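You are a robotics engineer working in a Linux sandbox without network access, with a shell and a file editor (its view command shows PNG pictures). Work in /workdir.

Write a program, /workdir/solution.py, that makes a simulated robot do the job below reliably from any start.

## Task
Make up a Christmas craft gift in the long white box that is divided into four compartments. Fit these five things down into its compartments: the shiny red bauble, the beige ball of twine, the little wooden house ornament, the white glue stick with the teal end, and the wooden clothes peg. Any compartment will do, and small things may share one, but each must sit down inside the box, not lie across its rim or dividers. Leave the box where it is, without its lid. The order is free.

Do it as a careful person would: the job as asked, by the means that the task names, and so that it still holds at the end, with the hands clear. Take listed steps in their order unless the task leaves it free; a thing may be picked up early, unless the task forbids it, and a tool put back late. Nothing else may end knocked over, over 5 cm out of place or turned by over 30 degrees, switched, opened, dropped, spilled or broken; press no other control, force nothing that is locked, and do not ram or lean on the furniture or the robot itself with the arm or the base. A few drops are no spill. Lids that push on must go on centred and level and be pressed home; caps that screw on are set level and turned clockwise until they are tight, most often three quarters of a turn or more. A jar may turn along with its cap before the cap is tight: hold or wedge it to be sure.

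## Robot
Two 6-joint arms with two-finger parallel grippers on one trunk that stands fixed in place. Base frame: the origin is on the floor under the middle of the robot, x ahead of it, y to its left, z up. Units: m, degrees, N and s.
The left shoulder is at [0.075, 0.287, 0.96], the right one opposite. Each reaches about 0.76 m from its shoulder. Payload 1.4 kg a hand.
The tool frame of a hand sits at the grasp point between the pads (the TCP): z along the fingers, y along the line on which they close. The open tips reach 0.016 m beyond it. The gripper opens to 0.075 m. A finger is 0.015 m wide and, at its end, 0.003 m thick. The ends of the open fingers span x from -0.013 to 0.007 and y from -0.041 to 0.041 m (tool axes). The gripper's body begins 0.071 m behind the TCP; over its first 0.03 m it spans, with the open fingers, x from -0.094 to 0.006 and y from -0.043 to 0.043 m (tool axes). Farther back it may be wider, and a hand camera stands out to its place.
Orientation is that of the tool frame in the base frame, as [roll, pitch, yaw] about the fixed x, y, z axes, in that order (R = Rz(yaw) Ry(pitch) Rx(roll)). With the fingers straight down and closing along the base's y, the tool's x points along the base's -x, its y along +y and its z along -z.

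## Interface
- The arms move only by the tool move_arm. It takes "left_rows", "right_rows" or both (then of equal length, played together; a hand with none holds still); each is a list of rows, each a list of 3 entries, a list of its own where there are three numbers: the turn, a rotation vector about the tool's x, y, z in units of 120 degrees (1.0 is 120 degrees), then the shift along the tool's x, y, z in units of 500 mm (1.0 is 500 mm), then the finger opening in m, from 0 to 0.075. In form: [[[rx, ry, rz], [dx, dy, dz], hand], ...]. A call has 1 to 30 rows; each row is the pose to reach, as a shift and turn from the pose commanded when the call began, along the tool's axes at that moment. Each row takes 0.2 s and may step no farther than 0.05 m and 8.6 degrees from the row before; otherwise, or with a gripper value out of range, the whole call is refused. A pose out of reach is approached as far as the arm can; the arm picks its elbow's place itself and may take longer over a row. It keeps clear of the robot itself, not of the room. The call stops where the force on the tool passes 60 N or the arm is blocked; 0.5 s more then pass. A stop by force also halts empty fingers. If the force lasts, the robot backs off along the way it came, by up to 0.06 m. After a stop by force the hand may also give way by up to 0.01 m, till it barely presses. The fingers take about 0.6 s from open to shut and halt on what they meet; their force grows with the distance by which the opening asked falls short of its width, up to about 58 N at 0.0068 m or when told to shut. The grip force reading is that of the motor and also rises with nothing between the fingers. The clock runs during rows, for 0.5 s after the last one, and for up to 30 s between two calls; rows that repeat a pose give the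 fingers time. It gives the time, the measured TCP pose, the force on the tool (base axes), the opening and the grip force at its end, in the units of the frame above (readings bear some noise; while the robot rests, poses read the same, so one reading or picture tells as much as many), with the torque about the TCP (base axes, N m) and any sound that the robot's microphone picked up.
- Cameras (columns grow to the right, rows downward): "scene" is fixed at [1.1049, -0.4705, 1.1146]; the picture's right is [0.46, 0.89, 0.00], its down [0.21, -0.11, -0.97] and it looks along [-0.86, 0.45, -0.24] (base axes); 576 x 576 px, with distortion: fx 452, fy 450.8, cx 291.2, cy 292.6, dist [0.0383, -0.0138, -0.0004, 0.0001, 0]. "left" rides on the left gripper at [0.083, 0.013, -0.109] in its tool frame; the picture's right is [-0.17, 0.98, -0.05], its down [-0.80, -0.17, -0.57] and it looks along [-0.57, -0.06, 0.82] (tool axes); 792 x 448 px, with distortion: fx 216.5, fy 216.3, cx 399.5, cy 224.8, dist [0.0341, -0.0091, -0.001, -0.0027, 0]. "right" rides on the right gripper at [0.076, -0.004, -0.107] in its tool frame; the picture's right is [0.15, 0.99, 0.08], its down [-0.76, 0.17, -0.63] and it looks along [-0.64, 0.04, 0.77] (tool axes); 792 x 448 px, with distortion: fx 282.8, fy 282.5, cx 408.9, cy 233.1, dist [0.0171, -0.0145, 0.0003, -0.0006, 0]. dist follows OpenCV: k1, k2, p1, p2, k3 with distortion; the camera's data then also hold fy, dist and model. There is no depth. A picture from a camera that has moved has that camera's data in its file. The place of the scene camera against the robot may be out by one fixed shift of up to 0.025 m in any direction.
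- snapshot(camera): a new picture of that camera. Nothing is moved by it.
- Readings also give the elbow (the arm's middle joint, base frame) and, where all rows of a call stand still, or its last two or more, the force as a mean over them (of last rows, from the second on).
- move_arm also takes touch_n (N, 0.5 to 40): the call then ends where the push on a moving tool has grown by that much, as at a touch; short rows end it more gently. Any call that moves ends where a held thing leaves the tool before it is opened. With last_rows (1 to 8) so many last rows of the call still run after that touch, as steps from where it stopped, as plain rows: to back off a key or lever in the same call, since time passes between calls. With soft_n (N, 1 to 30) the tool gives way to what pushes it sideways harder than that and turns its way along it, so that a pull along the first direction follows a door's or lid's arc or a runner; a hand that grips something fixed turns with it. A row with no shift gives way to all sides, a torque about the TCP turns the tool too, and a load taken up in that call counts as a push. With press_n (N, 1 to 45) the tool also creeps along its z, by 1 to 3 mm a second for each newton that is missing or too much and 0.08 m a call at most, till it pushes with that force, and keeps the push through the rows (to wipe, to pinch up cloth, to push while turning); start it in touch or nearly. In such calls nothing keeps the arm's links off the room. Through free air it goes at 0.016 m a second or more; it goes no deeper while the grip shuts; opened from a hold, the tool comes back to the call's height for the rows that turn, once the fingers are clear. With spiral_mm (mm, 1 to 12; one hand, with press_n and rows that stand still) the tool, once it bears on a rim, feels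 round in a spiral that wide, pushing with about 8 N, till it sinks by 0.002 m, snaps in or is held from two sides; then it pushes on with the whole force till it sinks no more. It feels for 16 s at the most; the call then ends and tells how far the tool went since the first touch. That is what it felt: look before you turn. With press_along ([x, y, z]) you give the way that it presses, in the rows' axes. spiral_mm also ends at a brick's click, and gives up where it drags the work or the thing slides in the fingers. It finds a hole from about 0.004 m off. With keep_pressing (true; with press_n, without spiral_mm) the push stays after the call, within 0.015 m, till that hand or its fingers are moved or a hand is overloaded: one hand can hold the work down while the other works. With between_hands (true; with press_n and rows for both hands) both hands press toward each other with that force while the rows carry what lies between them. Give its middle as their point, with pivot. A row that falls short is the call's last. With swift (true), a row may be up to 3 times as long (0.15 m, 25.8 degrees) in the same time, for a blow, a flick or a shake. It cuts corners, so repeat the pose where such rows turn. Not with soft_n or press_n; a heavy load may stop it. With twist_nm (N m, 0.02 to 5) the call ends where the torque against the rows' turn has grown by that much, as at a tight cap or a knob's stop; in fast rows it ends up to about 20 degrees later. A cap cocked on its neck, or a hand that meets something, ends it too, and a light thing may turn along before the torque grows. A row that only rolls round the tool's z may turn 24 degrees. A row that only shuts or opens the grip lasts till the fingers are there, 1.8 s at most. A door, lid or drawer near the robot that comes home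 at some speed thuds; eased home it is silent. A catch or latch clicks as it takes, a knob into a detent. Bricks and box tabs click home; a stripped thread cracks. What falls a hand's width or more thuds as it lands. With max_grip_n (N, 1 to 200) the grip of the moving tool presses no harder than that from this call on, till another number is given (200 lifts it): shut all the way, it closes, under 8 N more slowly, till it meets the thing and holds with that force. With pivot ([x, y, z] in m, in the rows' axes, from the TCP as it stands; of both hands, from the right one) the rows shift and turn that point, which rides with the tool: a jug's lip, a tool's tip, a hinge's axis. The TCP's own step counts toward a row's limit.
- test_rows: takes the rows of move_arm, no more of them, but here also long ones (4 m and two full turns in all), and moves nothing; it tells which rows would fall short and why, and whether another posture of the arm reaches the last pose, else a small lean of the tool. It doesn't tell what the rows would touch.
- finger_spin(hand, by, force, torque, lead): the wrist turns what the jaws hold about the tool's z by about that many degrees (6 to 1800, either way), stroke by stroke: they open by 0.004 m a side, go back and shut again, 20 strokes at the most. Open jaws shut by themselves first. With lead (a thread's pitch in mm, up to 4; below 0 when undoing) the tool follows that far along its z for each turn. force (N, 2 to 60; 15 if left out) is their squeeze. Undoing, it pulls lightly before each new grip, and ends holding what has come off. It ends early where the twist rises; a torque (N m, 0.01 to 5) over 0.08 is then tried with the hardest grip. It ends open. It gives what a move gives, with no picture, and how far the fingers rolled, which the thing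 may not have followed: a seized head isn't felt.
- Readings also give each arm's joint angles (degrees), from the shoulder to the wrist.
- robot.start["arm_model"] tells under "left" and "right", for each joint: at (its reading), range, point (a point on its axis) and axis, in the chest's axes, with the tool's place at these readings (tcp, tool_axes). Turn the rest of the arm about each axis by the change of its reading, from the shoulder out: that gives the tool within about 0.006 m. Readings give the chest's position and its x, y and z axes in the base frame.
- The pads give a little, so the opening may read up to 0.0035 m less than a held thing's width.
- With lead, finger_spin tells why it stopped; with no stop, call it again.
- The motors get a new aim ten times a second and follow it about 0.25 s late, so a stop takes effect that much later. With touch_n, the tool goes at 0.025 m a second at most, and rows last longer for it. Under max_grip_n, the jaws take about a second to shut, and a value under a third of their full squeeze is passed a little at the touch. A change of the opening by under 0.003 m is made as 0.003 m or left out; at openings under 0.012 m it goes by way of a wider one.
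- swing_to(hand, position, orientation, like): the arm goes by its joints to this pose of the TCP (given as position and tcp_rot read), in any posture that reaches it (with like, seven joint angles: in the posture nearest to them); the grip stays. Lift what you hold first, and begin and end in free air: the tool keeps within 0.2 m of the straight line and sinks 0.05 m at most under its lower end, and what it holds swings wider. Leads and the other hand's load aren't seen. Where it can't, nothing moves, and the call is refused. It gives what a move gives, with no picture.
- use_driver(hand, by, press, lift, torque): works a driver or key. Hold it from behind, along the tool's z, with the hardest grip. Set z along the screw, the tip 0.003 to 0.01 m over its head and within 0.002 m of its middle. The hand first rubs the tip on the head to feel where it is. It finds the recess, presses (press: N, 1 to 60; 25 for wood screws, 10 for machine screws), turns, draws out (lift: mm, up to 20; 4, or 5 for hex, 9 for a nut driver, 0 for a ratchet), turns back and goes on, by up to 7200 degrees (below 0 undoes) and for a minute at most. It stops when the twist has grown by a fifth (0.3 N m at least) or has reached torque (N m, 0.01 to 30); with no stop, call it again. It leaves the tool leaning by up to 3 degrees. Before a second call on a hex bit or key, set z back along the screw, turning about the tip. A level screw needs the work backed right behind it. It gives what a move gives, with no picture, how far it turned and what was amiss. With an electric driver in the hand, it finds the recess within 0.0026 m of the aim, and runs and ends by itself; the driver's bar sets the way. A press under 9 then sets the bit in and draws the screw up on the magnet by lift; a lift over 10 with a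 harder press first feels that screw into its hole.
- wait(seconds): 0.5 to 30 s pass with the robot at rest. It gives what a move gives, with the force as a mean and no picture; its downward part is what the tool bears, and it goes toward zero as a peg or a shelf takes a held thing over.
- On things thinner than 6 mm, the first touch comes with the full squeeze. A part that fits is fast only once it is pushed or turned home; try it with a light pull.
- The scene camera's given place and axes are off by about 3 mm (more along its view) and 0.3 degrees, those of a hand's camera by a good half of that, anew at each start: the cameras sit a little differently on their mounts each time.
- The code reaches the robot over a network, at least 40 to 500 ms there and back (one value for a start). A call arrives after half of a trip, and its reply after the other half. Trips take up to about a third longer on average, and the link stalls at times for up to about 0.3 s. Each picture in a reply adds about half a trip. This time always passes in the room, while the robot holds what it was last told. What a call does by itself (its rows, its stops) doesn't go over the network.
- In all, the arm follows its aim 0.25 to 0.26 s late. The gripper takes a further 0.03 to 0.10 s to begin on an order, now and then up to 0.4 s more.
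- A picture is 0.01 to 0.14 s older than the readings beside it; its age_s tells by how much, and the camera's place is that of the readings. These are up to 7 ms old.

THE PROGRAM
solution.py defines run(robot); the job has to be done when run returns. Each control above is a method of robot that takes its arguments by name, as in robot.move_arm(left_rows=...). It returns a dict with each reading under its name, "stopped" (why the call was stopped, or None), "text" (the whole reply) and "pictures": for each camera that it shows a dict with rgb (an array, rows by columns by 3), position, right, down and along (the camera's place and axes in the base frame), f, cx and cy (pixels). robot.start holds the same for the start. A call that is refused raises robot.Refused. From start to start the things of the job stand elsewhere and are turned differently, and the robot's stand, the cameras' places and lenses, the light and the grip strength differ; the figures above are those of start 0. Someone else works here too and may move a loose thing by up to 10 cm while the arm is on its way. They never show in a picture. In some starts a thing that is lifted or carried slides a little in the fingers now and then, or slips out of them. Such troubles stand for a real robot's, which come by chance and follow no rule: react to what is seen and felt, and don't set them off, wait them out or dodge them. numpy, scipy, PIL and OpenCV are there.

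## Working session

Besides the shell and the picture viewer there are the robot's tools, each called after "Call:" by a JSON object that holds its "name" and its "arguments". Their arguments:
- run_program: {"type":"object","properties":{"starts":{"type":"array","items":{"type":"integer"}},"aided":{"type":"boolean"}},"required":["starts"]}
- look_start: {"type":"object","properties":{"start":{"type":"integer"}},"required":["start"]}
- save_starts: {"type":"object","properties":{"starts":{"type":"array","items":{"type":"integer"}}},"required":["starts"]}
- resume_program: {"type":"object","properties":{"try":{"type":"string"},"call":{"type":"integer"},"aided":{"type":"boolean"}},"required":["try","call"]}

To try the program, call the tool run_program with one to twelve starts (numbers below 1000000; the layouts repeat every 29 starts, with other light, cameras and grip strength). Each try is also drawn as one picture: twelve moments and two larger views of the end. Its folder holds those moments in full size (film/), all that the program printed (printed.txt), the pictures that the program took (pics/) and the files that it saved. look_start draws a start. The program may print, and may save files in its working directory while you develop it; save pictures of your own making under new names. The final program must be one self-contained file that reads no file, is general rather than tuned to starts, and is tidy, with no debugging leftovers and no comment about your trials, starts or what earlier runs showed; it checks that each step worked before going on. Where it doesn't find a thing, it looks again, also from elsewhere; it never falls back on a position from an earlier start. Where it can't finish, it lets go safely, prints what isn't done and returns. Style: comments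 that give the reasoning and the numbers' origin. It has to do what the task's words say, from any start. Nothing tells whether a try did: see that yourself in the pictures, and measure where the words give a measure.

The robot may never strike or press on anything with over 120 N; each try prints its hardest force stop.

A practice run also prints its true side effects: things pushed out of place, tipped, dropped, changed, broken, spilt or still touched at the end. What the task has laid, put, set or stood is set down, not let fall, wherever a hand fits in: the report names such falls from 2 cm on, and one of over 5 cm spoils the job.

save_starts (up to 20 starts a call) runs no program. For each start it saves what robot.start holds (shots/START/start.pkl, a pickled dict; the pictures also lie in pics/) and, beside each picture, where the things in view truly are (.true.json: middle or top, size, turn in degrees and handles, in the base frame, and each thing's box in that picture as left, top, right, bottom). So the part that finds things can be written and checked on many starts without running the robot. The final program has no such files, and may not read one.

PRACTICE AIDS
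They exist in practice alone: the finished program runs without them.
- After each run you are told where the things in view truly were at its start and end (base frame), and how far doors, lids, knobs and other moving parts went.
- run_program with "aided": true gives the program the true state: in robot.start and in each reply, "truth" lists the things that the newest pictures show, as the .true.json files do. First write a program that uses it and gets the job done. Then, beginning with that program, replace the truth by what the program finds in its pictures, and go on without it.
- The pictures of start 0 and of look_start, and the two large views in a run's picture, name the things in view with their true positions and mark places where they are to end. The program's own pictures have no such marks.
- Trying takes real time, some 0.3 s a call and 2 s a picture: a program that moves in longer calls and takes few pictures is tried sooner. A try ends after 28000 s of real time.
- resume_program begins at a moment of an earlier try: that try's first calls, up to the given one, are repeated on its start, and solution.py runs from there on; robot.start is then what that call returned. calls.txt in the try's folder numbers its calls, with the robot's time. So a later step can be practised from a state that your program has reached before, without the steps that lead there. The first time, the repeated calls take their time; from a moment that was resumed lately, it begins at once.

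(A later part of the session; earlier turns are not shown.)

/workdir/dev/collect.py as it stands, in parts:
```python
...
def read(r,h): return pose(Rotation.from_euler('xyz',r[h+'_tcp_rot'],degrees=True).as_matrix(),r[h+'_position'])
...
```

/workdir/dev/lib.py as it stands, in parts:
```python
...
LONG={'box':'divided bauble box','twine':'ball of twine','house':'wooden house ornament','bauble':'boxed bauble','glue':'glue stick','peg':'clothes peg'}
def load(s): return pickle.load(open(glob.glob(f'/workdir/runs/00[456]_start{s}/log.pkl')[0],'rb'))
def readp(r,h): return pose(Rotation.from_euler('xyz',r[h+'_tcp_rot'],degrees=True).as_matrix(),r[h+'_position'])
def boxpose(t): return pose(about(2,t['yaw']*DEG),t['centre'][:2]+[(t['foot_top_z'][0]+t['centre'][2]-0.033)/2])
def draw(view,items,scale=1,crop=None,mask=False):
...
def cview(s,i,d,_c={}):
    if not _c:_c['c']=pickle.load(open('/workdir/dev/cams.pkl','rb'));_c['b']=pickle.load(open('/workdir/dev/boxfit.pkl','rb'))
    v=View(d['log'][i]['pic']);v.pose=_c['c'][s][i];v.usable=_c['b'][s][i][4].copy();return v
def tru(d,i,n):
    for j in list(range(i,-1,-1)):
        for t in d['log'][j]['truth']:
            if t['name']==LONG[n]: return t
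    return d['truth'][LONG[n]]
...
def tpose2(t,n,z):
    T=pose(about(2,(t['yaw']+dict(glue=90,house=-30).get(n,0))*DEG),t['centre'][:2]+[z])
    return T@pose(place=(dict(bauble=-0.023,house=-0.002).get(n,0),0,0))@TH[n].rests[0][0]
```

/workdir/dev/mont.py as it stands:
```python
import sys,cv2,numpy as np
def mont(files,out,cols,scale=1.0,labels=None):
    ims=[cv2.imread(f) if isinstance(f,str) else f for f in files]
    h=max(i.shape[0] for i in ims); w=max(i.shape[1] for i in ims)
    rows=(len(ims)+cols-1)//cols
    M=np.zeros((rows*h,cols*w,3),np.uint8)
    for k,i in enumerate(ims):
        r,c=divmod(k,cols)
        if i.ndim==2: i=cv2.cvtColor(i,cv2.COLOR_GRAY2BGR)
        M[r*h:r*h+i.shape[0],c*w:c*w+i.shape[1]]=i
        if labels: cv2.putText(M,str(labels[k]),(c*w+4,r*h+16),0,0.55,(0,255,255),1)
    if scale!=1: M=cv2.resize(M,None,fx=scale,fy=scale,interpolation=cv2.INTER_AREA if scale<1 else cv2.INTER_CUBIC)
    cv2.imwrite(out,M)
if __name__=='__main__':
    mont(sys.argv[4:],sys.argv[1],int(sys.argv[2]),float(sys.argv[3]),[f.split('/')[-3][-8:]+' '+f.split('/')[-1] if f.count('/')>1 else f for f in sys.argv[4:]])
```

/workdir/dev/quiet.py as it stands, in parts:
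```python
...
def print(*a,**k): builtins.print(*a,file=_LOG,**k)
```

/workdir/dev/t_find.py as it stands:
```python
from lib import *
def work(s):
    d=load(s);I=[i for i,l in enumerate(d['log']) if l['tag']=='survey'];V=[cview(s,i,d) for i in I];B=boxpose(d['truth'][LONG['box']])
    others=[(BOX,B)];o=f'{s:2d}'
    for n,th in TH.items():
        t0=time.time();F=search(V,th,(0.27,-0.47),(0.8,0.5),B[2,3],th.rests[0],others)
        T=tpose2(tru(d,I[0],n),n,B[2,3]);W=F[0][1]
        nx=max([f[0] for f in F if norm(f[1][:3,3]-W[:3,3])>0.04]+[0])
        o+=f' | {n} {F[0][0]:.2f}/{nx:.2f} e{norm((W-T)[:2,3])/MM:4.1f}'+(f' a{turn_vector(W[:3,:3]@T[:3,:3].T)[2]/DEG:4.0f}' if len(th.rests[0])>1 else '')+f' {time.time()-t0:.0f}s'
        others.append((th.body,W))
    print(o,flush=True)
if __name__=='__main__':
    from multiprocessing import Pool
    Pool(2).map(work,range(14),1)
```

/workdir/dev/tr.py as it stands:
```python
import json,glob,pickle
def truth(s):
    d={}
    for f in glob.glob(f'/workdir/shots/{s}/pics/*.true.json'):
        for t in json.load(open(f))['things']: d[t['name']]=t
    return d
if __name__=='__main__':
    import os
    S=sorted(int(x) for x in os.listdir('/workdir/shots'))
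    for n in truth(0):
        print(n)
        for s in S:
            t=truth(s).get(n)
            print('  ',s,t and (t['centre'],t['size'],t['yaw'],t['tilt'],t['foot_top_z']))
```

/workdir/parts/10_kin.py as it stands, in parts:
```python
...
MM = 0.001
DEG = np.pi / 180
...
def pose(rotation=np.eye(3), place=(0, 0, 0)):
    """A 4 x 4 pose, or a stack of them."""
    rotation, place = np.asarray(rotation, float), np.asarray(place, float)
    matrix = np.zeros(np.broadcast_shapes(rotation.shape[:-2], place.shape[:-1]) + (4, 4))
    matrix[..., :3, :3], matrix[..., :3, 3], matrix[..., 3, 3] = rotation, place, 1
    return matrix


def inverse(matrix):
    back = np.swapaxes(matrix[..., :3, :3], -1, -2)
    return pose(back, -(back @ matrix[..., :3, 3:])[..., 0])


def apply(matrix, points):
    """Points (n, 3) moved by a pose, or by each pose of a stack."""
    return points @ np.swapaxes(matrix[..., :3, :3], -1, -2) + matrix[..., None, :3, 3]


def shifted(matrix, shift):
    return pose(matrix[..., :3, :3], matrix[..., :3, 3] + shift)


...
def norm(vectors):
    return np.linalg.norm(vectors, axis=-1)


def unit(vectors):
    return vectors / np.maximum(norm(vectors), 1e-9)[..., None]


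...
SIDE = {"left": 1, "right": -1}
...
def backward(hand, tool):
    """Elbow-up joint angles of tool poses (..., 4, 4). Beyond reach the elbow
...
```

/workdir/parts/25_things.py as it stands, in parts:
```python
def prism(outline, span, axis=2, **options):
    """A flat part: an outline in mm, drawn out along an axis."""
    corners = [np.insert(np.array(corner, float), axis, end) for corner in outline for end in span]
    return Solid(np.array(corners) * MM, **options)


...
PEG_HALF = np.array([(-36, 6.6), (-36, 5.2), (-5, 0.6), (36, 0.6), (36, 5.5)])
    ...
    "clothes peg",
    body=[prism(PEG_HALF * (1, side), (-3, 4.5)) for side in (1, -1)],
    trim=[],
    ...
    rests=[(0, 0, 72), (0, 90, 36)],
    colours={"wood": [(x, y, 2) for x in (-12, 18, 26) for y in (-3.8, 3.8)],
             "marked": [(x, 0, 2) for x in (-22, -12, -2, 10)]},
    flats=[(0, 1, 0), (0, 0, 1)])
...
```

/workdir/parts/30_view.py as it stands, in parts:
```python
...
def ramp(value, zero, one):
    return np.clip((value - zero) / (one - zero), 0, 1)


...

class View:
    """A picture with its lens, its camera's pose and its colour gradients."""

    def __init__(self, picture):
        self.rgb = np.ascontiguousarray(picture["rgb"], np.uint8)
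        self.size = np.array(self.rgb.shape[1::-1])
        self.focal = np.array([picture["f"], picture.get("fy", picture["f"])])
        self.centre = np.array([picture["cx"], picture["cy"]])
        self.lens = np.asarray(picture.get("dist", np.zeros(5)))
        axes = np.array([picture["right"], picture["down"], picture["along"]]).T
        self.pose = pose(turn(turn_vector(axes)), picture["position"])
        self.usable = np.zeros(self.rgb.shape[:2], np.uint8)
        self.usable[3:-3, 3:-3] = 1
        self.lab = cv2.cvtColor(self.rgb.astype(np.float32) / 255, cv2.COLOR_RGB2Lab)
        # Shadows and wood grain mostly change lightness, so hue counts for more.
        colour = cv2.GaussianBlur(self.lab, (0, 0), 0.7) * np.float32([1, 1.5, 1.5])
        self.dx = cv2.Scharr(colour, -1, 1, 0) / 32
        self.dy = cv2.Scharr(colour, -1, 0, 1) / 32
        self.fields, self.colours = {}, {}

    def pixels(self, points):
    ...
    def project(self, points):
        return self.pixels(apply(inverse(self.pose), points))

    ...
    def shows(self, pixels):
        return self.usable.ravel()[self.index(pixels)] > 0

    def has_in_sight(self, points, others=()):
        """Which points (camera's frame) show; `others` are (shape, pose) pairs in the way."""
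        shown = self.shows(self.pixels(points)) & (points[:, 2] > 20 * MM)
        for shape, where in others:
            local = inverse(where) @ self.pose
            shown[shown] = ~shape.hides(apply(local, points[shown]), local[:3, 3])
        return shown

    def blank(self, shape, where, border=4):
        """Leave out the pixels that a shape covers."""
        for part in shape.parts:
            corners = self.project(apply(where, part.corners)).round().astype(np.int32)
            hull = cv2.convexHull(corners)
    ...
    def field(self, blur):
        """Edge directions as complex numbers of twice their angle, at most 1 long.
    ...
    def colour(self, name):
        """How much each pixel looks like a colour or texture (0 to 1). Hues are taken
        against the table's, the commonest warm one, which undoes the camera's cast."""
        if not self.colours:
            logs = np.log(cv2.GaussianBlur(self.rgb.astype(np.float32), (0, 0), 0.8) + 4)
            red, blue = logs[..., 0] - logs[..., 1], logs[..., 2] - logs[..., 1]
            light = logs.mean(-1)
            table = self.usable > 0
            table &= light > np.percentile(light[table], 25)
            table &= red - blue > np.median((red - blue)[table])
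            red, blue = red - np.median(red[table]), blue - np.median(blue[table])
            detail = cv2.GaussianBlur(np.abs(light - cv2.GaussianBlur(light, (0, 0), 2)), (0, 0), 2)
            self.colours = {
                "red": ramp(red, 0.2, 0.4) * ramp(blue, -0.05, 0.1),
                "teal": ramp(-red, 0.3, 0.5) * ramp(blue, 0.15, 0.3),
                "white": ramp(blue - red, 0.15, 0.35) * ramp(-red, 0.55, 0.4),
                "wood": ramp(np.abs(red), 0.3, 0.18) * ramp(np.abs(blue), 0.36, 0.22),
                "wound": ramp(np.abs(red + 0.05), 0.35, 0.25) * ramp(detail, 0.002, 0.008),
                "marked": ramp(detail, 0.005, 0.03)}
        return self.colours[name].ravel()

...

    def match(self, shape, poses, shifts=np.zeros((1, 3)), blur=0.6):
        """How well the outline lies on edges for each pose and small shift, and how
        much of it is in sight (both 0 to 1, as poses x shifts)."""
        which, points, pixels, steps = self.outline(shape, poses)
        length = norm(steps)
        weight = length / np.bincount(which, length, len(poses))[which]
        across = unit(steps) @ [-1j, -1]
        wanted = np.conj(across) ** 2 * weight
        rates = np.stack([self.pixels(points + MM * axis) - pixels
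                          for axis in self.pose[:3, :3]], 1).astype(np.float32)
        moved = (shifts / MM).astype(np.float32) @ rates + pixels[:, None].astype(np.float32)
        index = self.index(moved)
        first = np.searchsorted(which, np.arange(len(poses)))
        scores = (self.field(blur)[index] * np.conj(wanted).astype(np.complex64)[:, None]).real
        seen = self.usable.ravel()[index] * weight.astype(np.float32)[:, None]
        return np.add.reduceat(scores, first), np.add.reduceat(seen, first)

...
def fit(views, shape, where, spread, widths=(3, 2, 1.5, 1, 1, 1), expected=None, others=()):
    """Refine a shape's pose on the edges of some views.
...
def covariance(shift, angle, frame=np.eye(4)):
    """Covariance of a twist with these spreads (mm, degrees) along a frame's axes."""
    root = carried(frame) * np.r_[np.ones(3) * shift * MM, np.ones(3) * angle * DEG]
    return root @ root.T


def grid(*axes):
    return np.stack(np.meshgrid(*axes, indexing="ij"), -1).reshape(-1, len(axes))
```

View /workdir/dev/m1.png

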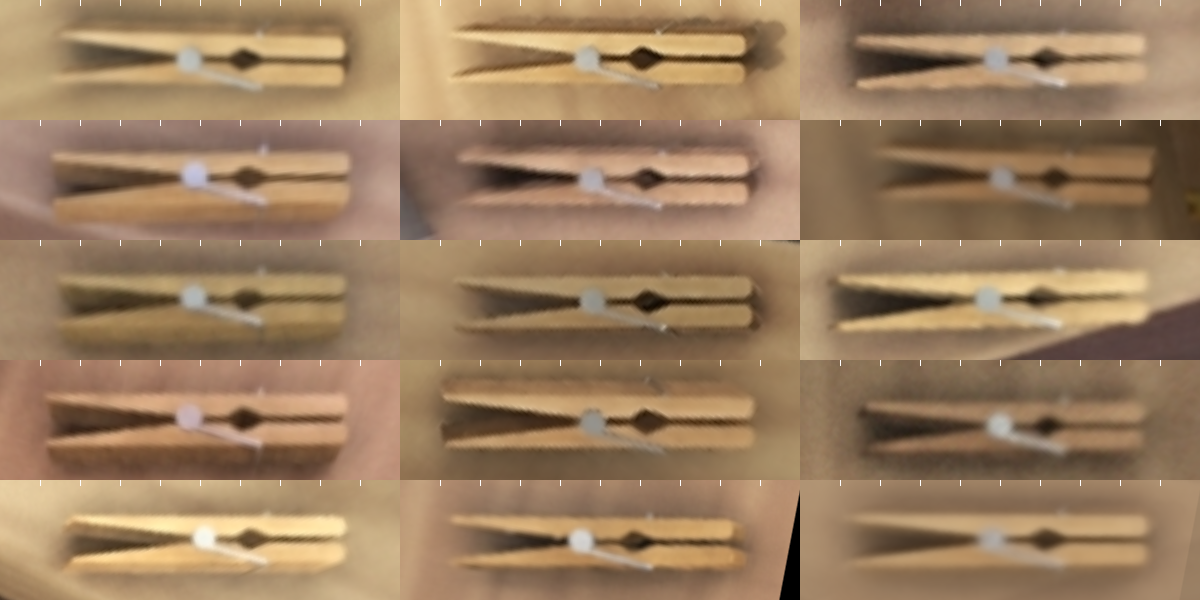

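```bash
cd /workdir && python - <<'E'
import re
p='parts/25_things.py';s=open(p).read()
s=s.replace('''    body=[prism(PEG_HALF * (1, side), (-3, 4.5)) for side in (1, -1)],''','''    body=[prism(PEG_HALF * (1, side), (-4, 4)) for side in (1, -1)],''')
s=s.replace('''"wood": [(x, y, 2) for x in (-12, 18, 26) for y in (-3.8, 3.8)],
             "marked": [(x, 0, 2) for x in (-22, -12, -2, 10)]}''','''"wood": [(x, y, 2) for x in (-12, 20, 28) for y in (-3.5, 3.5)],
             "spring": [(-2, 0, 4)], "slit": [(x, 0, 4) for x in (-20, -14, 10, 12)]}''')
open(p,'w').write(s)
p='parts/30_view.py';s=open(p).read()
s=s.replace('''                "marked": ramp(detail, 0.005, 0.03)}''','''                "spring": ramp(cv2.morphologyEx(blue - red, cv2.MORPH_TOPHAT, spot), 0.06, 0.25),
                "slit": ramp(cv2.morphologyEx(light, cv2.MORPH_BLACKHAT, spot), 0.04, 0.2)}''')
s=s.replace('''            self.colours = {
''','''            spot = cv2.getStructuringElement(cv2.MORPH_ELLIPSE, (19, 19))
            self.colours = {
''')
s=s.replace('''        rates = np.stack([self.pixels(points + MM * axis) - pixels
                          for axis in self.pose[:3, :3]], 1).astype(np.float32)
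        moved = (shifts / MM).astype(np.float32) @ rates + pixels[:, None].astype(np.float32)
        index = self.index(moved)
''','''        index = self.slid(points, shifts)
''')
s=s.replace('''    def match(self, shape, poses, shifts=np.zeros((1, 3)), blur=0.6):''','''    def slid(self, points, shifts):
        """Pixel index of points (camera's frame) under each small shift (outer frame)."""
        pixels = self.pixels(points)
        rates = np.stack([self.pixels(points + MM * axis) - pixels
                          for axis in self.pose[:3, :3]], 1).astype(np.float32)
        moved = (shifts / MM).astype(np.float32) @ rates
        return self.index(moved + pixels[:, None].astype(np.float32))

    def tint(self, colour, inside, poses, shifts, others=()):
        """How many of a thing's points have this colour, and how many are in sight
        (as poses x shifts)."""
        points = apply(inverse(self.pose) @ poses, inside).reshape(-1, 3)
        index = self.slid(points, shifts)
        shown = self.usable.ravel()[index] * self.unhidden(points, others)[:, None]
        size = len(poses), len(inside), len(shifts)
        return np.array([(self.colour(colour)[index] * shown).reshape(size).sum(1),
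                         shown.reshape(size).sum(1)])

    def match(self, shape, poses, shifts=np.zeros((1, 3)), blur=0.6, others=()):''')
s=s.replace('''        weight = length / np.bincount(which, length, len(poses))[which]
        across = unit(steps) @ [-1j, -1]
        wanted = np.conj(across) ** 2 * weight
''','''        weight = length / np.bincount(which, length, len(poses))[which]
        weight *= self.unhidden(points, others)
        wanted = (unit(steps) @ [-1j, -1]) ** 2 * weight
''')
s=s.replace("(self.field(blur)[index] * np.conj(wanted).astype","(self.field(blur)[index] * wanted.astype")
s=s.replace('''    def has_in_sight(self, points, others=()):
        """Which points (camera's frame) show; `others` are (shape, pose) pairs in the way."""
        shown = self.shows(self.pixels(points)) & (points[:, 2] > 20 * MM)
''','''    def unhidden(self, points, others):
        """Which points (camera's frame) lie behind none of the (shape, pose) pairs."""
        shown = points[:, 2] > 20 * MM
''')
s=s.replace('''        return shown

    def blank''','''        return shown

    def has_in_sight(self, points, others=()):
        return self.shows(self.pixels(points)) & self.unhidden(points, others)

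    def blank''')
open(p,'w').write(s)
E
cat > parts/40_find.py <<'E'


# ------------------------------------------------------------ finding things

def resting_spread(where, height=0.3, lean=0.1):
    """Covariance for a thing that may slide and turn on a level top."""
    return covariance(np.array([6, 6, height]), np.array([lean, lean, 8]),
                      pose(where[:3, :3].T))


def colour_agreement(views, thing, poses, shifts, others=()):
    """0 to 1, by that colour of the thing which the views bear out least."""
    shares = []
    for colour, inside in thing.colours.items():
        right, shown = sum(view.tint(colour, inside, poses, shifts, others) for view in views)
        shares.append((right + 0.1) / (shown + 0.2))
    return ramp(np.min(shares, 0), 0.05, 0.7)


def likeness(views, thing, where, others=()):
    """How well the views bear out a thing at a pose (about 0.5 at best), and how many
    views' worth of it they have in sight. Both outline and colours have to agree.
    Each view may be out by 2 mm, which is how well the cameras' places are known."""
    shifts = grid(*[np.arange(-2, 3) * MM] * 2, [0])
    total = seen = 0.0
    for view in views:
        edges, share = view.match(thing.body, where[None], shifts, 0.8, others)
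        total += (edges * colour_agreement([view], thing, where[None], shifts, others)).max()
        seen += share.mean()
    return total / (seen + 0.1 * len(views)), seen


def search(views, thing, low, high, height, rests, others=(), tries=8):
    """Look for a thing lying at a height, between two corners on the table.
    Returns (likeness, pose) of the best places, best first."""
    step, cell = 3 * MM, 14
    offsets = (np.arange(cell) - (cell - 1) / 2) * step
    shifts = grid(offsets, offsets, [0])
    count = np.ceil((np.array(high) - low) / (cell * step)).astype(int)
    middles = grid(*[(a + b) / 2 + (np.arange(n) - (n - 1) / 2) * cell * step
                     for a, b, n in zip(low, high, count)], [height])
    peaks = []
    for middle in middles:
        poses = shifted(rests, middle)
        near = [view for view in views if view.has_in_sight(
            apply(inverse(view.pose), poses[0, :3, 3] + shifts[::13]), others).any()]
        agreement = colour_agreement(near, thing, poses, shifts) if near else np.zeros(1)
        if agreement.max() < 0.3:
            continue
        edges, seen = np.sum([view.match(thing.body, poses, shifts, 1.3) for view in near], 0)
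        score = agreement * edges / (seen + 0.25 * len(views))
        for _ in range(2):
            k, j = np.unravel_index(score.argmax(), score.shape)
            peaks.append((score[k, j], shifted(poses[k], shifts[j])))
            # The runner-up has to differ: an outline may fit both ways round.
            alike = np.einsum("nij,ij->n", poses[:, :3, :3], poses[k, :3, :3]) > 2
            score[np.ix_(alike, norm(shifts - shifts[j]) < 15 * MM)] = -1
    peaks.sort(key=lambda peak: -peak[0])
    peaks = [(likeness(views, thing, where, others)[0], where) for _, where in peaks[:4 * tries]]
    peaks.sort(key=lambda peak: -peak[0])
    found = []
    for _, where in peaks[:tries]:
        where, _ = fit(views, thing.body, where, resting_spread(where, 1.5), (2, 1.5, 1, 1),
                       others=others)
        found.append((likeness(views, thing, where, others)[0], where))
    return sorted(found, key=lambda peak: -peak[0])
E
python dev/t_find.py
```

```text
 0 | bauble 0.49/0.08 e 0.8 2s | twine 0.41/0.16 e 1.1 2s | glue 0.55/0.25 e 1.7 a  -0 4s | house 0.42/0.24 e 0.6 a   2 16s | peg 0.20/0.15 e230.8 a  80 11s
 1 | bauble 0.45/0.08 e 2.9 2s | twine 0.39/0.17 e 2.5 2s | glue 0.47/0.24 e 3.2 a   1 4s | house 0.36/0.20 e 2.3 a   1 16s | peg 0.22/0.18 e 1.6 a   1 14s
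 2 | bauble 0.52/0.11 e 1.8 2s | twine 0.40/0.19 e 1.4 2s | glue 0.55/0.24 e 0.7 a   0 4s | house 0.35/0.21 e 0.8 a   1 16s | peg 0.20/0.17 e 2.1 a   0 11s
 3 | bauble 0.46/0.04 e 0.6 1s | twine 0.40/0.19 e 0.4 2s | glue 0.25/0.09 e 1.6 a  -6 4s | house 0.35/0.21 e 0.6 a   0 15s | peg 0.19/0.13 e 1.1 a  -1 11s
 4 | bauble 0.32/0.05 e 1.7 1s | twine 0.42/0.17 e 1.2 2s | glue 0.32/0.19 e 2.7 a  -5 4s | house 0.30/0.18 e 0.9 a  -1 17s | peg 0.15/0.14 e 1.8 a   1 12s
 5 | bauble 0.47/0.18 e 1.7 2s | twine 0.47/0.18 e 0.9 2s | glue 0.50/0.19 e 2.6 a  -0 5s | house 0.32/0.22 e 0.8 a  -2 17s | peg 0.20/0.18 e902.8 a  72 15s
 6 | bauble 0.47/0.08 e 1.3 2s | twine 0.49/0.18 e 1.5 2s | glue 0.51/0.22 e 0.4 a   0 4s | house 0.39/0.19 e 2.2 a  -0 17s | peg 0.21/0.14 e236.6 a -82 14s
 7 | bauble 0.43/0.12 e 1.1 2s | twine 0.42/0.16 e 0.6 2s | glue 0.47/0.20 e 0.6 a  -1 4s | house 0.31/0.23 e 0.7 a   3 17s | peg 0.19/0.15 e291.8 a 106 12s
 8 | bauble 0.44/0.02 e 1.6 2s | twine 0.44/0.15 e 1.6 2s | glue 0.44/0.14 e 1.9 a   1 5s | house 0.40/0.21 e 1.6 a  -0 17s | peg 0.19/0.18 e275.8 a -98 12s
 9 | bauble 0.44/0.09 e 1.4 2s | twine 0.40/0.17 e 0.5 2s | glue 0.58/0.24 e 0.6 a  -0 5s | house 0.28/0.22 e 0.4 a   1 18s | peg 0.20/0.17 e 0.4 a  -0 12s
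10 | bauble 0.51/0.04 e 0.4 2s | twine 0.46/0.20 e 1.2 2s | glue 0.60/0.22 e 1.5 a  -0 5s | house 0.28/0.21 e 0.8 a  -0 19s | peg 0.18/0.16 e 1.7 a   0 13s
11 | bauble 0.36/0.07 e 2.4 2s | twine 0.23/0.20 e55.1 2s | glue 0.46/0.17 e 3.0 a  -0 5s | house 0.33/0.20 e 2.8 a   1 19s | peg 0.20/0.19 e 3.6 a   1 13s
12 | bauble 0.50/0.06 e 1.6 2s | twine 0.23/0.19 e 1.7 2s | glue 0.27/0.11 e 0.6 a   0 5s | house 0.34/0.20 e 1.0 a   2 19s | peg 0.15/0.14 e234.1 a 128 14s
13 | bauble 0.48/0.06 e 0.9 2s | twine 0.44/0.17 e 0.9 2s | glue 0.54/0.21 e 0.8 a   1 5s | house 0.34/0.26 e 1.1 a   1 18s | peg 0.24/0.14 e 2.8 a  -0 13s
```

```bash
cd /workdir && cat > dev/peg2.py <<'E'
from lib import *
def work(s):
    d=load(s);I=[i for i,l in enumerate(d['log']) if l['tag']=='survey'];V=[cview(s,i,d) for i in I];B=boxpose(d['truth'][LONG['box']])
    others=[(BOX,B)];o=''
    F=search(V,PEG,(0.27,-0.47),(0.8,0.5),B[2,3],PEG.rests[0],others)
    T=tpose2(tru(d,I[0],'peg'),'peg',B[2,3]);ims=[]
    bad=[f for f in F if norm(f[1][:3,3]-T[:3,3])>0.02][0]
    for W in (T,bad[1]):
        o+=f'{s} {W[:2,3]} '
        sh=grid(*[np.arange(-2, 3) * MM] * 2, [0])
        for v in V:
            e,n=v.match(PEG.body,W[None],sh,0.8,others);c=[v.tint(k,p,W[None],sh,others) for k,p in PEG.colours.items()];c=np.array([(a+.1)/(b+.2) for a,b in c])[:,0]
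            j=(e[0]*c.min(0)).argmax();o+=f'| {n[0,j]:.1f} e{e[0,j]:.2f} '+''.join(str(min(9,int(x*10))) for x in c[:,j])+' '
        o+='\n'
        for v in (V[2],V[3],V[5]): ims.append(draw(v,[(PEG.body,W,(0,0,255))][:W is not T],2,(v.project(W[None,:3,3])[0],60)))
    print(o,end='');return ims
if __name__=='__main__':
    from multiprocessing import Pool
    mont(sum(Pool(2).map(work,(0,5,6,7,8,12),1),[]),'dev/m1.png',6)
E
python dev/peg2.py
```

```text
5 [ 0.32 -0.24] | 1.0 e0.12 999 | 0.8 e0.06 988 | 1.0 e0.15 999 | 1.0 e0.25 999 | 0.0 e0.00 555 | 0.5 e0.09 999 
5 [0.81 0.52] | 0.0 e0.00 555 | 1.0 e0.16 999 | 1.0 e0.24 999 | 0.0 e0.00 555 | 1.0 e0.36 959 | 1.0 e0.28 989 
7 [ 0.39 -0.05] | 1.0 e0.10 997 | 1.0 e0.17 999 | 1.0 e0.14 999 | 1.0 e0.10 999 | 1.0 e0.16 999 | 1.0 e0.16 999 
7 [ 0.62 -0.26] | 0.8 e0.04 695 | 1.0 e0.20 898 | 1.0 e0.21 899 | 0.8 e0.27 978 | 0.7 e0.17 999 | 0.5 e0.11 959 
12 [ 0.35 -0.2 ] | 1.0 e0.10 929 | 1.0 e0.20 999 | 1.0 e0.17 999 | 1.0 e0.15 999 | 0.3 e0.11 955 | 1.0 e0.18 999 
12 [ 0.56 -0.32] | 1.0 e0.27 899 | 0.7 e0.13 799 | 1.0 e0.20 899 | 0.0 e0.00 555 | 1.0 e0.17 876 | 1.0 e0.19 897 
0 [ 0.35 -0.16] | 1.0 e0.11 989 | 0.9 e0.13 999 | 1.0 e0.18 999 | 1.0 e0.17 999 | 0.0 e0.00 555 | 0.7 e0.17 999 
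0 [ 0.57 -0.25] | 0.6 e0.16 999 | 1.0 e0.18 899 | 1.0 e0.23 989 | 1.0 e0.28 866 | 1.0 e0.18 753 | 0.9 e0.17 738 
6 [ 0.39 -0.18] | 1.0 e0.08 979 | 1.0 e0.15 999 | 1.0 e0.17 999 | 1.0 e0.18 999 | 1.0 e0.20 999 | 1.0 e0.22 999 
6 [ 0.6  -0.29] | 0.8 e0.30 997 | 1.0 e0.26 999 | 1.0 e0.25 999 | 0.0 e0.00 555 | 1.0 e0.28 955 | 1.0 e0.23 955 
8 [ 0.33 -0.06] | 1.0 e0.12 999 | 1.0 e0.23 999 | 1.0 e0.19 999 | 1.0 e0.20 999 | 1.0 e0.24 999 | 1.0 e0.16 999 
8 [ 0.58 -0.23] | 0.4 e0.14 958 | 1.0 e0.26 899 | 1.0 e0.29 898 | 1.0 e0.17 944 | 1.0 e0.12 802 | 0.4 e0.10 959 
```

View /workdir/dev/m1.png

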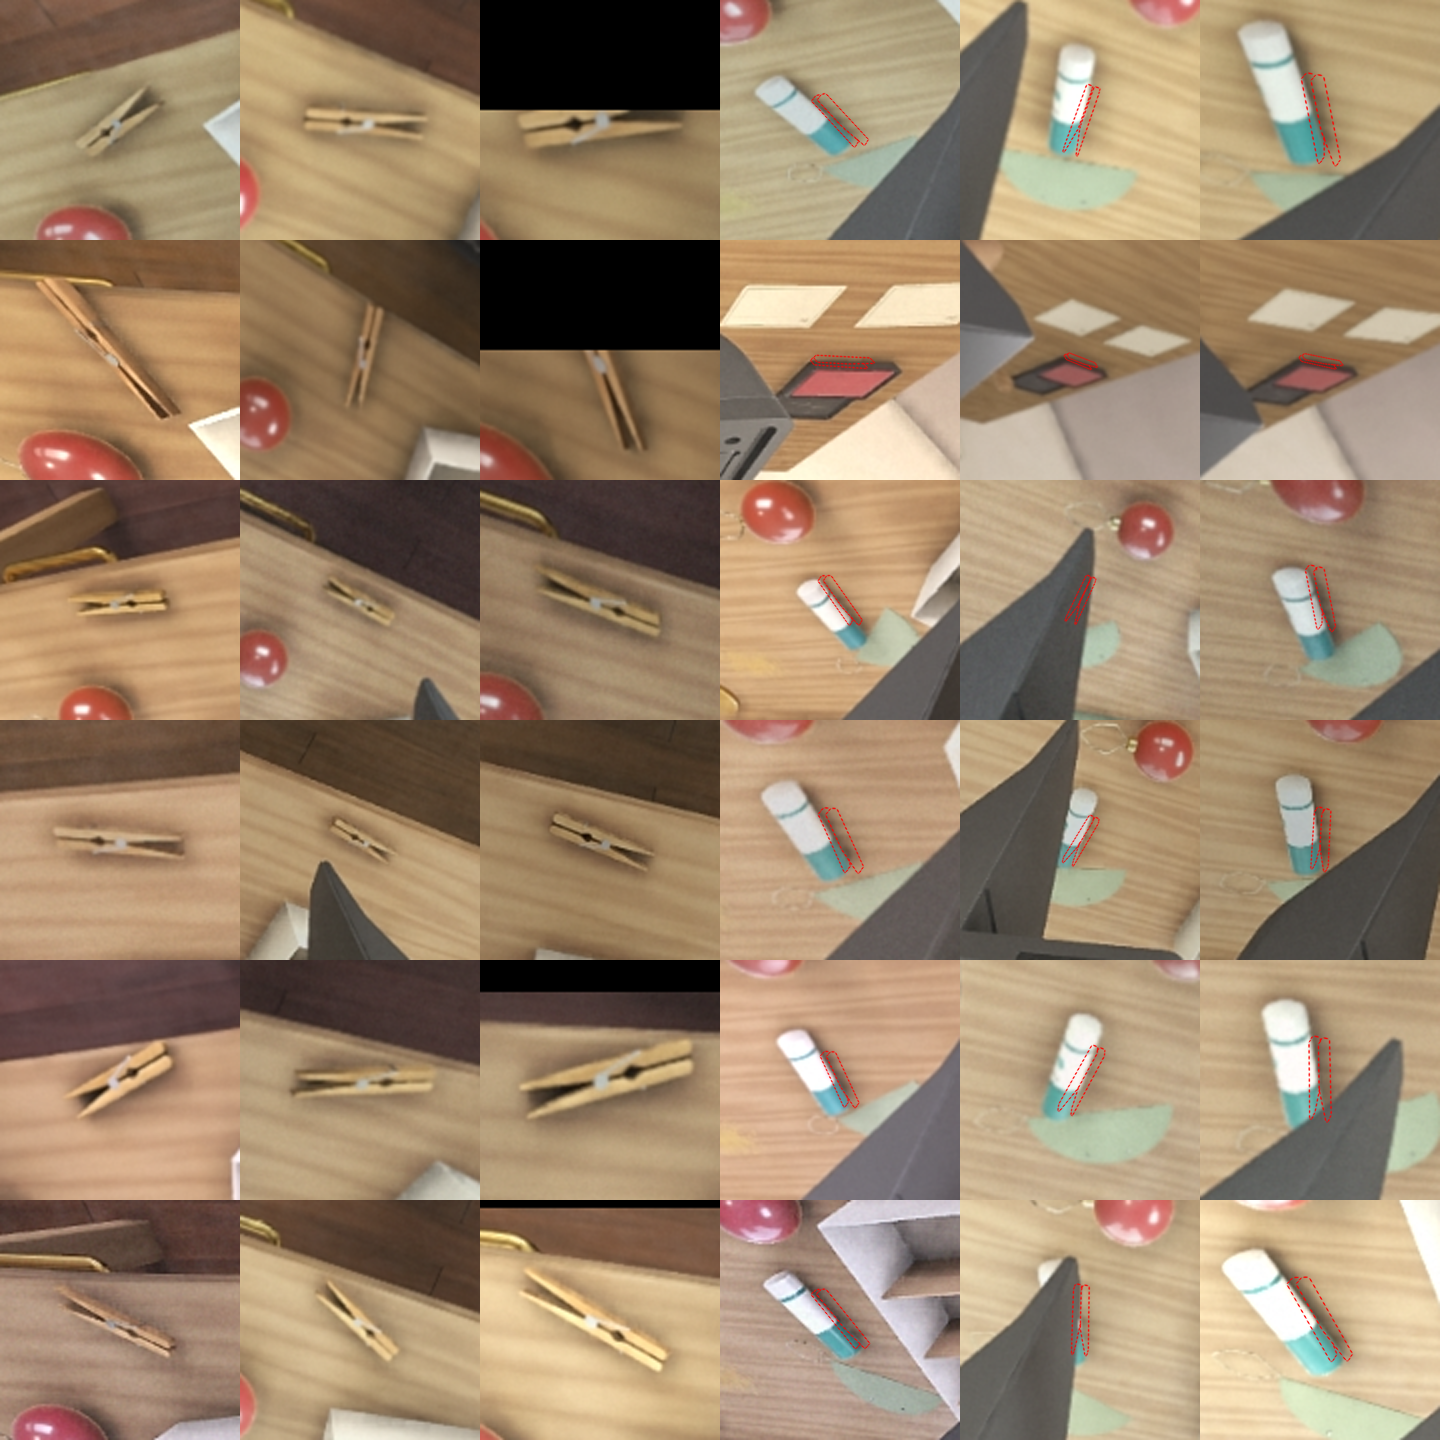

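```bash
cd /workdir && python - <<'E'
p='parts/30_view.py';s=open(p).read()
s=s.replace('''ramp(cv2.morphologyEx(blue - red, cv2.MORPH_TOPHAT, spot), 0.06, 0.25)''','''ramp(dots(blue - red + 0.3 * light), 0.03, 0.15)''')
s=s.replace('''class View:''','''def dots(image):
    """By how much each pixel tops a whole ring round it; edges and lines do not."""
    away = np.hypot(*np.mgrid[-8:9, -8:9]).round()
    return image - np.min([cv2.dilate(image, np.uint8(away == radius)) for radius in (4, 8)], 0)


class View:''')
open(p,'w').write(s)
E
sed -i 's/for n,th in TH.items():/for n,th in [(n,TH[n]) for n in (sys.argv[1:] or TH)]:/' dev/t_find.py
python dev/t_find.py peg;  python dev/peg2.py
```

```text
 0 | peg 0.15/0.11 e577.3 a -59 8s
 1 | peg 0.19/0.12 e 1.8 a   1 9s
 2 | peg 0.17/0.14 e 2.1 a   0 8s
 3 | peg 0.19/0.10 e 1.0 a  -1 8s
 4 | peg 0.14/0.12 e433.6 a-178 7s
 5 | peg 0.15/0.12 e 2.6 a   2 8s
 6 | peg 0.15/0.14 e 1.7 a   1 9s
 7 | peg 0.15/0.13 e427.2 a  34 8s
 8 | peg 0.18/0.10 e 2.7 a  -0 7s
 9 | peg 0.19/0.13 e 0.4 a  -0 8s
10 | peg 0.14/0.13 e 1.5 a   0 8s
11 | peg 0.18/0.13 e 3.2 a   3 8s
12 | peg 0.13/0.12 e 3.2 a   1 8s
13 | peg 0.24/0.15 e 2.8 a  -0 8s
5 [ 0.32 -0.24] | 1.0 e0.15 979 | 0.8 e0.06 988 | 1.0 e0.15 999 | 1.0 e0.22 999 | 0.0 e0.00 555 | 0.5 e0.09 999 
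5 [0.81 0.26] | 0.0 e0.00 555 | 0.6 e0.22 959 | 0.0 e0.00 555 | 0.0 e0.00 555 | 0.0 e0.00 555 | 0.0 e0.00 555 
7 [ 0.39 -0.05] | 1.0 e0.10 997 | 1.0 e0.17 999 | 1.0 e0.14 999 | 1.0 e0.10 999 | 1.0 e0.15 999 | 1.0 e0.16 999 
7 [ 0.76 -0.28] | 0.0 e0.00 555 | 0.6 e0.25 955 | 0.0 e0.00 555 | 0.0 e0.00 555 | 0.0 e0.00 555 | 0.0 e0.00 555 
12 [ 0.35 -0.2 ] | 1.0 e0.13 906 | 1.0 e0.20 989 | 1.0 e0.17 999 | 1.0 e0.14 999 | 0.3 e0.11 955 | 1.0 e0.18 999 
12 [ 0.79 -0.36] | 0.0 e0.00 555 | 0.4 e0.20 959 | 0.1 e0.01 955 | 0.0 e0.00 555 | 0.0 e0.00 555 | 0.0 e0.00 555 
0 [ 0.35 -0.16] | 1.0 e0.11 979 | 0.9 e0.13 979 | 1.0 e0.18 999 | 1.0 e0.17 999 | 0.0 e0.00 555 | 0.7 e0.17 999 
0 [0.77 0.23] | 0.1 e0.06 555 | 0.5 e0.18 959 | 0.0 e0.00 555 | 0.0 e0.00 555 | 0.0 e0.00 555 | 0.0 e0.00 555 
6 [ 0.39 -0.18] | 1.0 e0.10 907 | 1.0 e0.15 999 | 1.0 e0.17 999 | 1.0 e0.18 999 | 1.0 e0.20 999 | 1.0 e0.22 999 
6 [0.79 0.37] | 0.0 e0.00 555 | 0.4 e0.10 955 | 0.5 e0.21 956 | 0.0 e0.00 555 | 0.0 e0.00 555 | 0.0 e0.00 555 
8 [ 0.33 -0.06] | 1.0 e0.12 979 | 1.0 e0.21 999 | 1.0 e0.19 999 | 1.0 e0.20 999 | 1.0 e0.24 999 | 1.0 e0.16 999 
8 [0.8  0.27] | 0.0 e0.00 555 | 0.0 e0.00 555 | 0.0 e0.00 555 | 0.0 e0.00 555 | 0.5 e0.17 958 | 0.0 e0.00 555 
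```

```bash
cd /workdir && cat dev/armerr2.py | head -40; cat > dev/lag.py <<'E'
from lib import *
for s in (0,1,2,3,4,5,6):
    d=load(s)
    for h in SIDE:
        M=d['moves'][h];C=np.array([q for q,r in M]);Q=np.array([backward(h,readp(r,h)) for q,r in M])
        lag=(C-Q)[1:]/DEG;dq=np.diff(Q,axis=0)/DEG;o=f'{s} {h[0]}'
        for j in range(6):
            a=lag[dq[:,j]>.5,j];b=lag[dq[:,j]<-.5,j];o+=f' | {np.median(a):5.2f}~{a.std():.2f} {np.median(b):5.2f}~{b.std():.2f}'
        print(o)
d=load(3);h='right';M=d['moves'][h];C=np.array([q for q,r in M]);Q=np.array([backward(h,readp(r,h)) for q,r in M])
for k in range(1,len(C)): print((Q[k]-Q[k-1])[:5]/DEG,(C-Q)[k,:5]/DEG)
print({k:v for k,v in M[3][1].items()})
from tr import truth
for n in LONG.values():
    S=np.array([truth(s)[n]['size'] for s in range(40) if n in truth(s)]);print(n,S.min(0)*1e3,S.max(0)*1e3)
E
python dev/lag.py
```

```text
from lib import *
from scipy.optimize import minimize
R=pickle.load(open('dev/boxfit.pkl','rb'))
def jac(h,q):
    T=forward(h,q); return untwist(inverse(T)@forward(h,q+1e-5*np.eye(6))).T/1e-5
G=[]
for s in range(14):
    d=load(s);B=boxpose(d['truth'][LONG['box']])
    for h in SIDE:
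        g=[]
        for l,r in zip(d['log'],R[s]):
            if l['h']!=h or r[1]<0.3 or r[0]/r[1]<0.45: continue
            T=readp(l['move'],h);Tt=B@inverse(r[2])@T;q=backward(h,T);J=jac(h,q)
            A=carried(inverse(T)@r[2]); C=A@np.linalg.inv(r[3]+1e-3*np.eye(6))@A.T
            a=np.sin([q[1],q[1]+q[2]-ELBOW_STRAIGHT,q[1]+q[2]+q[3]]); tau=np.array([0,a@[1,.6,.15],a@[0,.6,.15],a[2],0,0])
            W=carried(inverse(T)@pose(place=arm_base(h)))
            F=dict(j1=J[:,:1],j2=J[:,1:2],j3=J[:,2:3],j4=J[:,3:4],j5=J[:,4:5],j6=J[:,5:],tp=np.eye(6)[:,:3],tr=np.eye(6)[:,3:],bp=W[:,:3],br=W[:,3:],sag=J*tau,gain=J*(q-[0,.5,1.4,1,0,0]),lag=J*(l['cmd']-q)/DEG)
            g.append((untwist(inverse(T)@Tt),C,F,T,l['tag'],s,h))
        G.append(g)
keys=list(G[0][0][2]); un=dict(tp=MM,bp=MM)
def K(g,p):
    F=np.vstack([np.hstack([x[2][k]*v*un.get(k,DEG) for k,v in zip(keys,p)]) for x in g]); M=F@F.T
    for i,x in enumerate(g): M[6*i:6*i+6,6*i:6*i+6]+=x[1]*p[-3]**2+np.diag([(p[-2]*MM)**2]*3+[(p[-1]*DEG)**2]*3)
    return M
def nll(lp):
    t=0
    for g in G:
        M=K(g,np.exp(lp));y=np.concatenate([x[0] for x in g]); t+=y@np.linalg.solve(M,y)+np.linalg.slogdet(M)[1]
    return t
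p=np.array([1,1,1,1,2,2,2,.3,3,.5,1,.2,.1,1.5,1,.15])
for g in G:
    while True:
        M=np.linalg.inv(K(g,p));y=np.concatenate([x[0] for x in g]);a=M@y
        z=[a[6*i:6*i+6]@np.linalg.solve(M[6*i:6*i+6,6*i:6*i+6],a[6*i:6*i+6]) for i in range(len(g))]
        i=int(np.argmax(z))
        if z[i]<14: break
        print('drop',g[i][4:],round(z[i])); g.pop(i)
p=np.exp(minimize(nll,np.log([1,1,1,1,2,2,3,.3,3,.3,.5,.2,.1,1,.5,.1]),method='L-BFGS-B').x)
print(dict(zip(keys+['meas','np','nr'],p.round(2).tolist())))
E=[]
0 l |  0.14~0.24 -0.16~0.15 |  0.55~0.24 -0.48~0.25 |  0.19~0.42 -0.44~0.47 |  0.22~0.29 -0.22~0.25 |  0.06~0.18 -0.19~0.05 |  0.26~0.19 -0.16~0.23
0 r |  0.17~0.18 -0.17~0.20 |  0.49~0.28 -0.61~0.54 |  0.50~0.19 -0.60~0.53 |  0.44~0.46 -0.25~0.19 |  0.23~0.13 -0.23~0.26 |  0.47~0.20 -0.17~0.20
1 l |  0.05~0.22 -0.21~0.13 |  0.65~0.53 -0.34~0.79 |  0.21~1.19 -0.60~1.08 |  0.15~0.74 -0.19~0.64 |  0.22~0.03 -0.53~0.28 | -0.02~0.20 -0.24~0.07
1 r |  0.31~0.23 -0.13~0.13 |  0.72~0.54 -0.58~0.72 | -0.15~1.26 -0.94~0.88 |  0.79~0.61  0.33~0.82 |  0.18~0.07 -0.24~0.24 |  0.39~0.18 -0.27~0.18
2 l |  0.20~0.17 -0.16~0.18 |  0.84~0.80 -0.59~0.45 |  0.40~0.77 -0.48~1.19 |  0.17~0.63 -0.35~0.41 |  0.20~0.22 -0.00~0.00 |  0.25~0.19 -0.23~0.10
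2 r |  0.23~0.14 -0.04~0.16 |  0.63~0.40 -0.58~0.33 |  0.39~0.43 -0.70~0.79 |  0.39~0.46 -0.27~0.26 |  0.40~0.06 -0.02~0.22 |  0.25~0.18 -0.23~0.09
3 l |  0.24~0.10 -0.13~0.14 |  0.68~0.23 -0.61~0.09 |  0.37~0.30 -0.57~0.32 |  0.27~0.24 -0.35~0.47 |  0.09~0.30 -0.15~0.09 |  0.22~0.09 -0.27~0.11
3 r |  0.18~0.08 -0.14~0.11 |  0.32~0.63 -0.66~0.53 |  0.13~0.61  0.02~0.88 | -0.20~0.50  0.12~0.41 |  0.08~0.09 -0.08~0.16 |  0.30~0.10 -0.27~0.14
4 l |  0.16~0.17 -0.14~0.12 |  0.95~0.34 -0.75~0.39 |  0.31~0.20 -0.91~0.67 |  0.32~0.46 -0.32~0.27 |  0.31~0.21 -0.31~0.08 |  0.42~0.22 -0.14~0.21
4 r |  0.11~0.14 -0.17~0.10 |  0.38~0.30 -0.41~0.33 |  0.44~0.39 -0.71~0.50 |  0.28~0.32 -0.50~0.19 |  0.10~0.20 -0.28~0.12 |  0.11~0.11 -0.29~0.18
5 l |  0.19~0.07 -0.16~0.09 |  0.41~0.15 -0.74~0.25 |  0.40~0.30 -0.18~0.80 | -0.09~0.71 -0.14~1.66 |  0.24~0.17 -0.10~0.05 |  0.25~0.13 -0.15~0.18
5 r |  0.09~0.10 -0.19~0.10 |  0.59~0.21 -0.49~0.25 |  0.40~0.32 -0.50~0.29 |  0.24~0.21 -0.26~0.26 |  0.22~0.11 -0.15~0.10 |  0.27~0.10 -0.27~0.14
6 l |  0.21~0.12 -0.04~0.05 |  0.72~0.38 -0.57~0.30 |  0.30~0.79 -0.57~0.61 |  0.32~0.52 -0.27~0.47 |  0.16~0.27 -0.24~0.00 |  0.31~0.06 -0.27~0.15
6 r |  0.17~0.11 -0.17~0.11 |  0.53~0.46 -0.55~0.25 |  0.48~0.46 -0.04~0.85 |  0.35~0.58 -0.34~0.41 |  0.14~0.03 -0.25~0.04 |  0.19~0.14 -0.32~0.14
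[41.61  6.65 -8.57  1.03 -0.68] [ 0.14  0.26 -0.3   0.35  0.1 ]
[ -0.99  25.55 -33.26   0.57   0.15] [-0.09  0.28  0.31 -0.14  0.03]
[22.13 -0.27  2.23  0.2  -0.47] [ 0.04 -1.17  1.13 -0.67  0.06]
[-21.91  -7.55  27.32 -23.76  -0.26] [-0.14 -0.95  0.45 -0.18 -0.35]
[ -0.55   1.88  12.37 -20.49  -0.4 ] [-0.18  0.38  0.26 -0.06 -0.44]
[  0.23  -2.18 -11.43  20.04  -0.03] [ 0.18 -0.65 -0.49  0.27  0.07]
[  2.47  27.05 -45.28  -2.91   1.33] [ 0.08  0.2  -0.31  0.32 -0.01]
[-0.23  6.61  1.89 -7.92 -0.02] [-0.06  1.1  -0.74  0.27  0.01]
[ 0.22 -4.53 -3.54  8.97  0.03] [ 0.1  -1.88  1.33 -0.73 -0.02]
[ 24.83 -28.66  45.02   2.92  -1.01] [ 0.24 -0.56  0.01  0.02 -0.08]
[ -1.28   0.93  12.99 -20.1   -0.39] [-0.13  0.59  0.57 -0.49 -0.07]
[  1.23  -0.82 -12.85  20.33  -0.01] [ 0.29 -0.68 -0.12 -0.2   0.32]
[ 10.33  29.87 -51.09   7.65  -0.17] [ 0.11  0.37  0.02  0.19 -0.2 ]
[-1.06  8.25 -1.78 -3.65  0.05] [-0.18 -0.9   1.57 -0.92 -0.04]
[-0.13 -1.2   3.39 -1.97  0.  ] [-0.24 -0.6  -0.24  0.12 -0.09]
[-0.11  0.56 -4.    2.27 -0.06] [-0.18 -0.86  1.95 -1.11 -0.08]
[ 0.01 -0.58  4.34 -2.5   0.03] [-0.14 -0.54 -0.2   0.17 -0.09]
[ 1.19 -5.05 -3.34  6.96  0.  ] [ 0.2  -1.62  1.42 -0.92 -0.22]
[  1.7   -3.36   9.64 -18.62   2.8 ] [ 0.18 -0.41 -0.98  0.6   0.18]
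[-1.08  6.26 -2.23 -3.7   0.01] [-0.11  1.   -0.44  0.32  0.07]
[ 1.04 -4.75 -0.35  5.27 -0.  ] [ 0.21 -1.93  1.6  -0.97  0.17]
[-37.87 -46.85  48.82  31.01  -1.19] [-0.04 -0.92  0.83 -0.21 -0.3 ]
[-41.63  -7.67   8.86  -1.19  -0.01] [-0.41 -0.44  0.13  0.02 -0.29]
{'stopped': None, 't': 59.4, 'left_position': [0.2609, 0.4511, 1.0194], 'left_tcp_rot': [179.9, -0.4, -179.9], 'left_ft_force': [2.5, 1.8, 1.6], 'left_wrist_torque': [0.06, 0.02, 0.01], 'left_finger_gap': 0.0747, 'left_grip_force': 0.0, 'left_joint angles': [-31.5, 4.2, 0.0, 91.3, 84.8, 90.3, -31.4], 'left_elbow': [0.094, 0.3211, 1.223], 'right_position': [0.3913, -0.0695, 0.9969], 'right_tcp_rot': [176.9, 4.3, -179.9], 'right_ft_force': [2.1, 1.4, 0.1], 'right_wrist_torque': [-0.01, -0.03, 0.01], 'right_finger_gap': 0.075, 'right_grip_force': 0.1, 'right_joint angles': [31.4, 35.8, 0.0, 52.9, 86.0, 89.6, 31.2], 'right_elbow': [0.209, -0.2089, 1.1739], "right joints allow a turn about the tool's z of": [80.0, -150.0], 'chest position': [-0.0001, -0.0, 0.96], 'chest axes': [[1.0, 0.0, 0.0], [0.0, 1.0, 0.0], [0.0, 0.0, 1.0]], 'pictures': {}}
divided bauble box [270. 130.  66.] [270. 130.  66.]
ball of twine [62. 62. 59.] [62. 62. 59.]
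wooden house ornament [55. 45. 95.] [55. 45. 95.]
boxed bauble [ 55.  55. 102.] [ 55.  55. 102.]
glue stick [25. 24. 97.] [25. 24. 97.]
clothes peg [67. 12.  9.] [77. 13. 11.]
```

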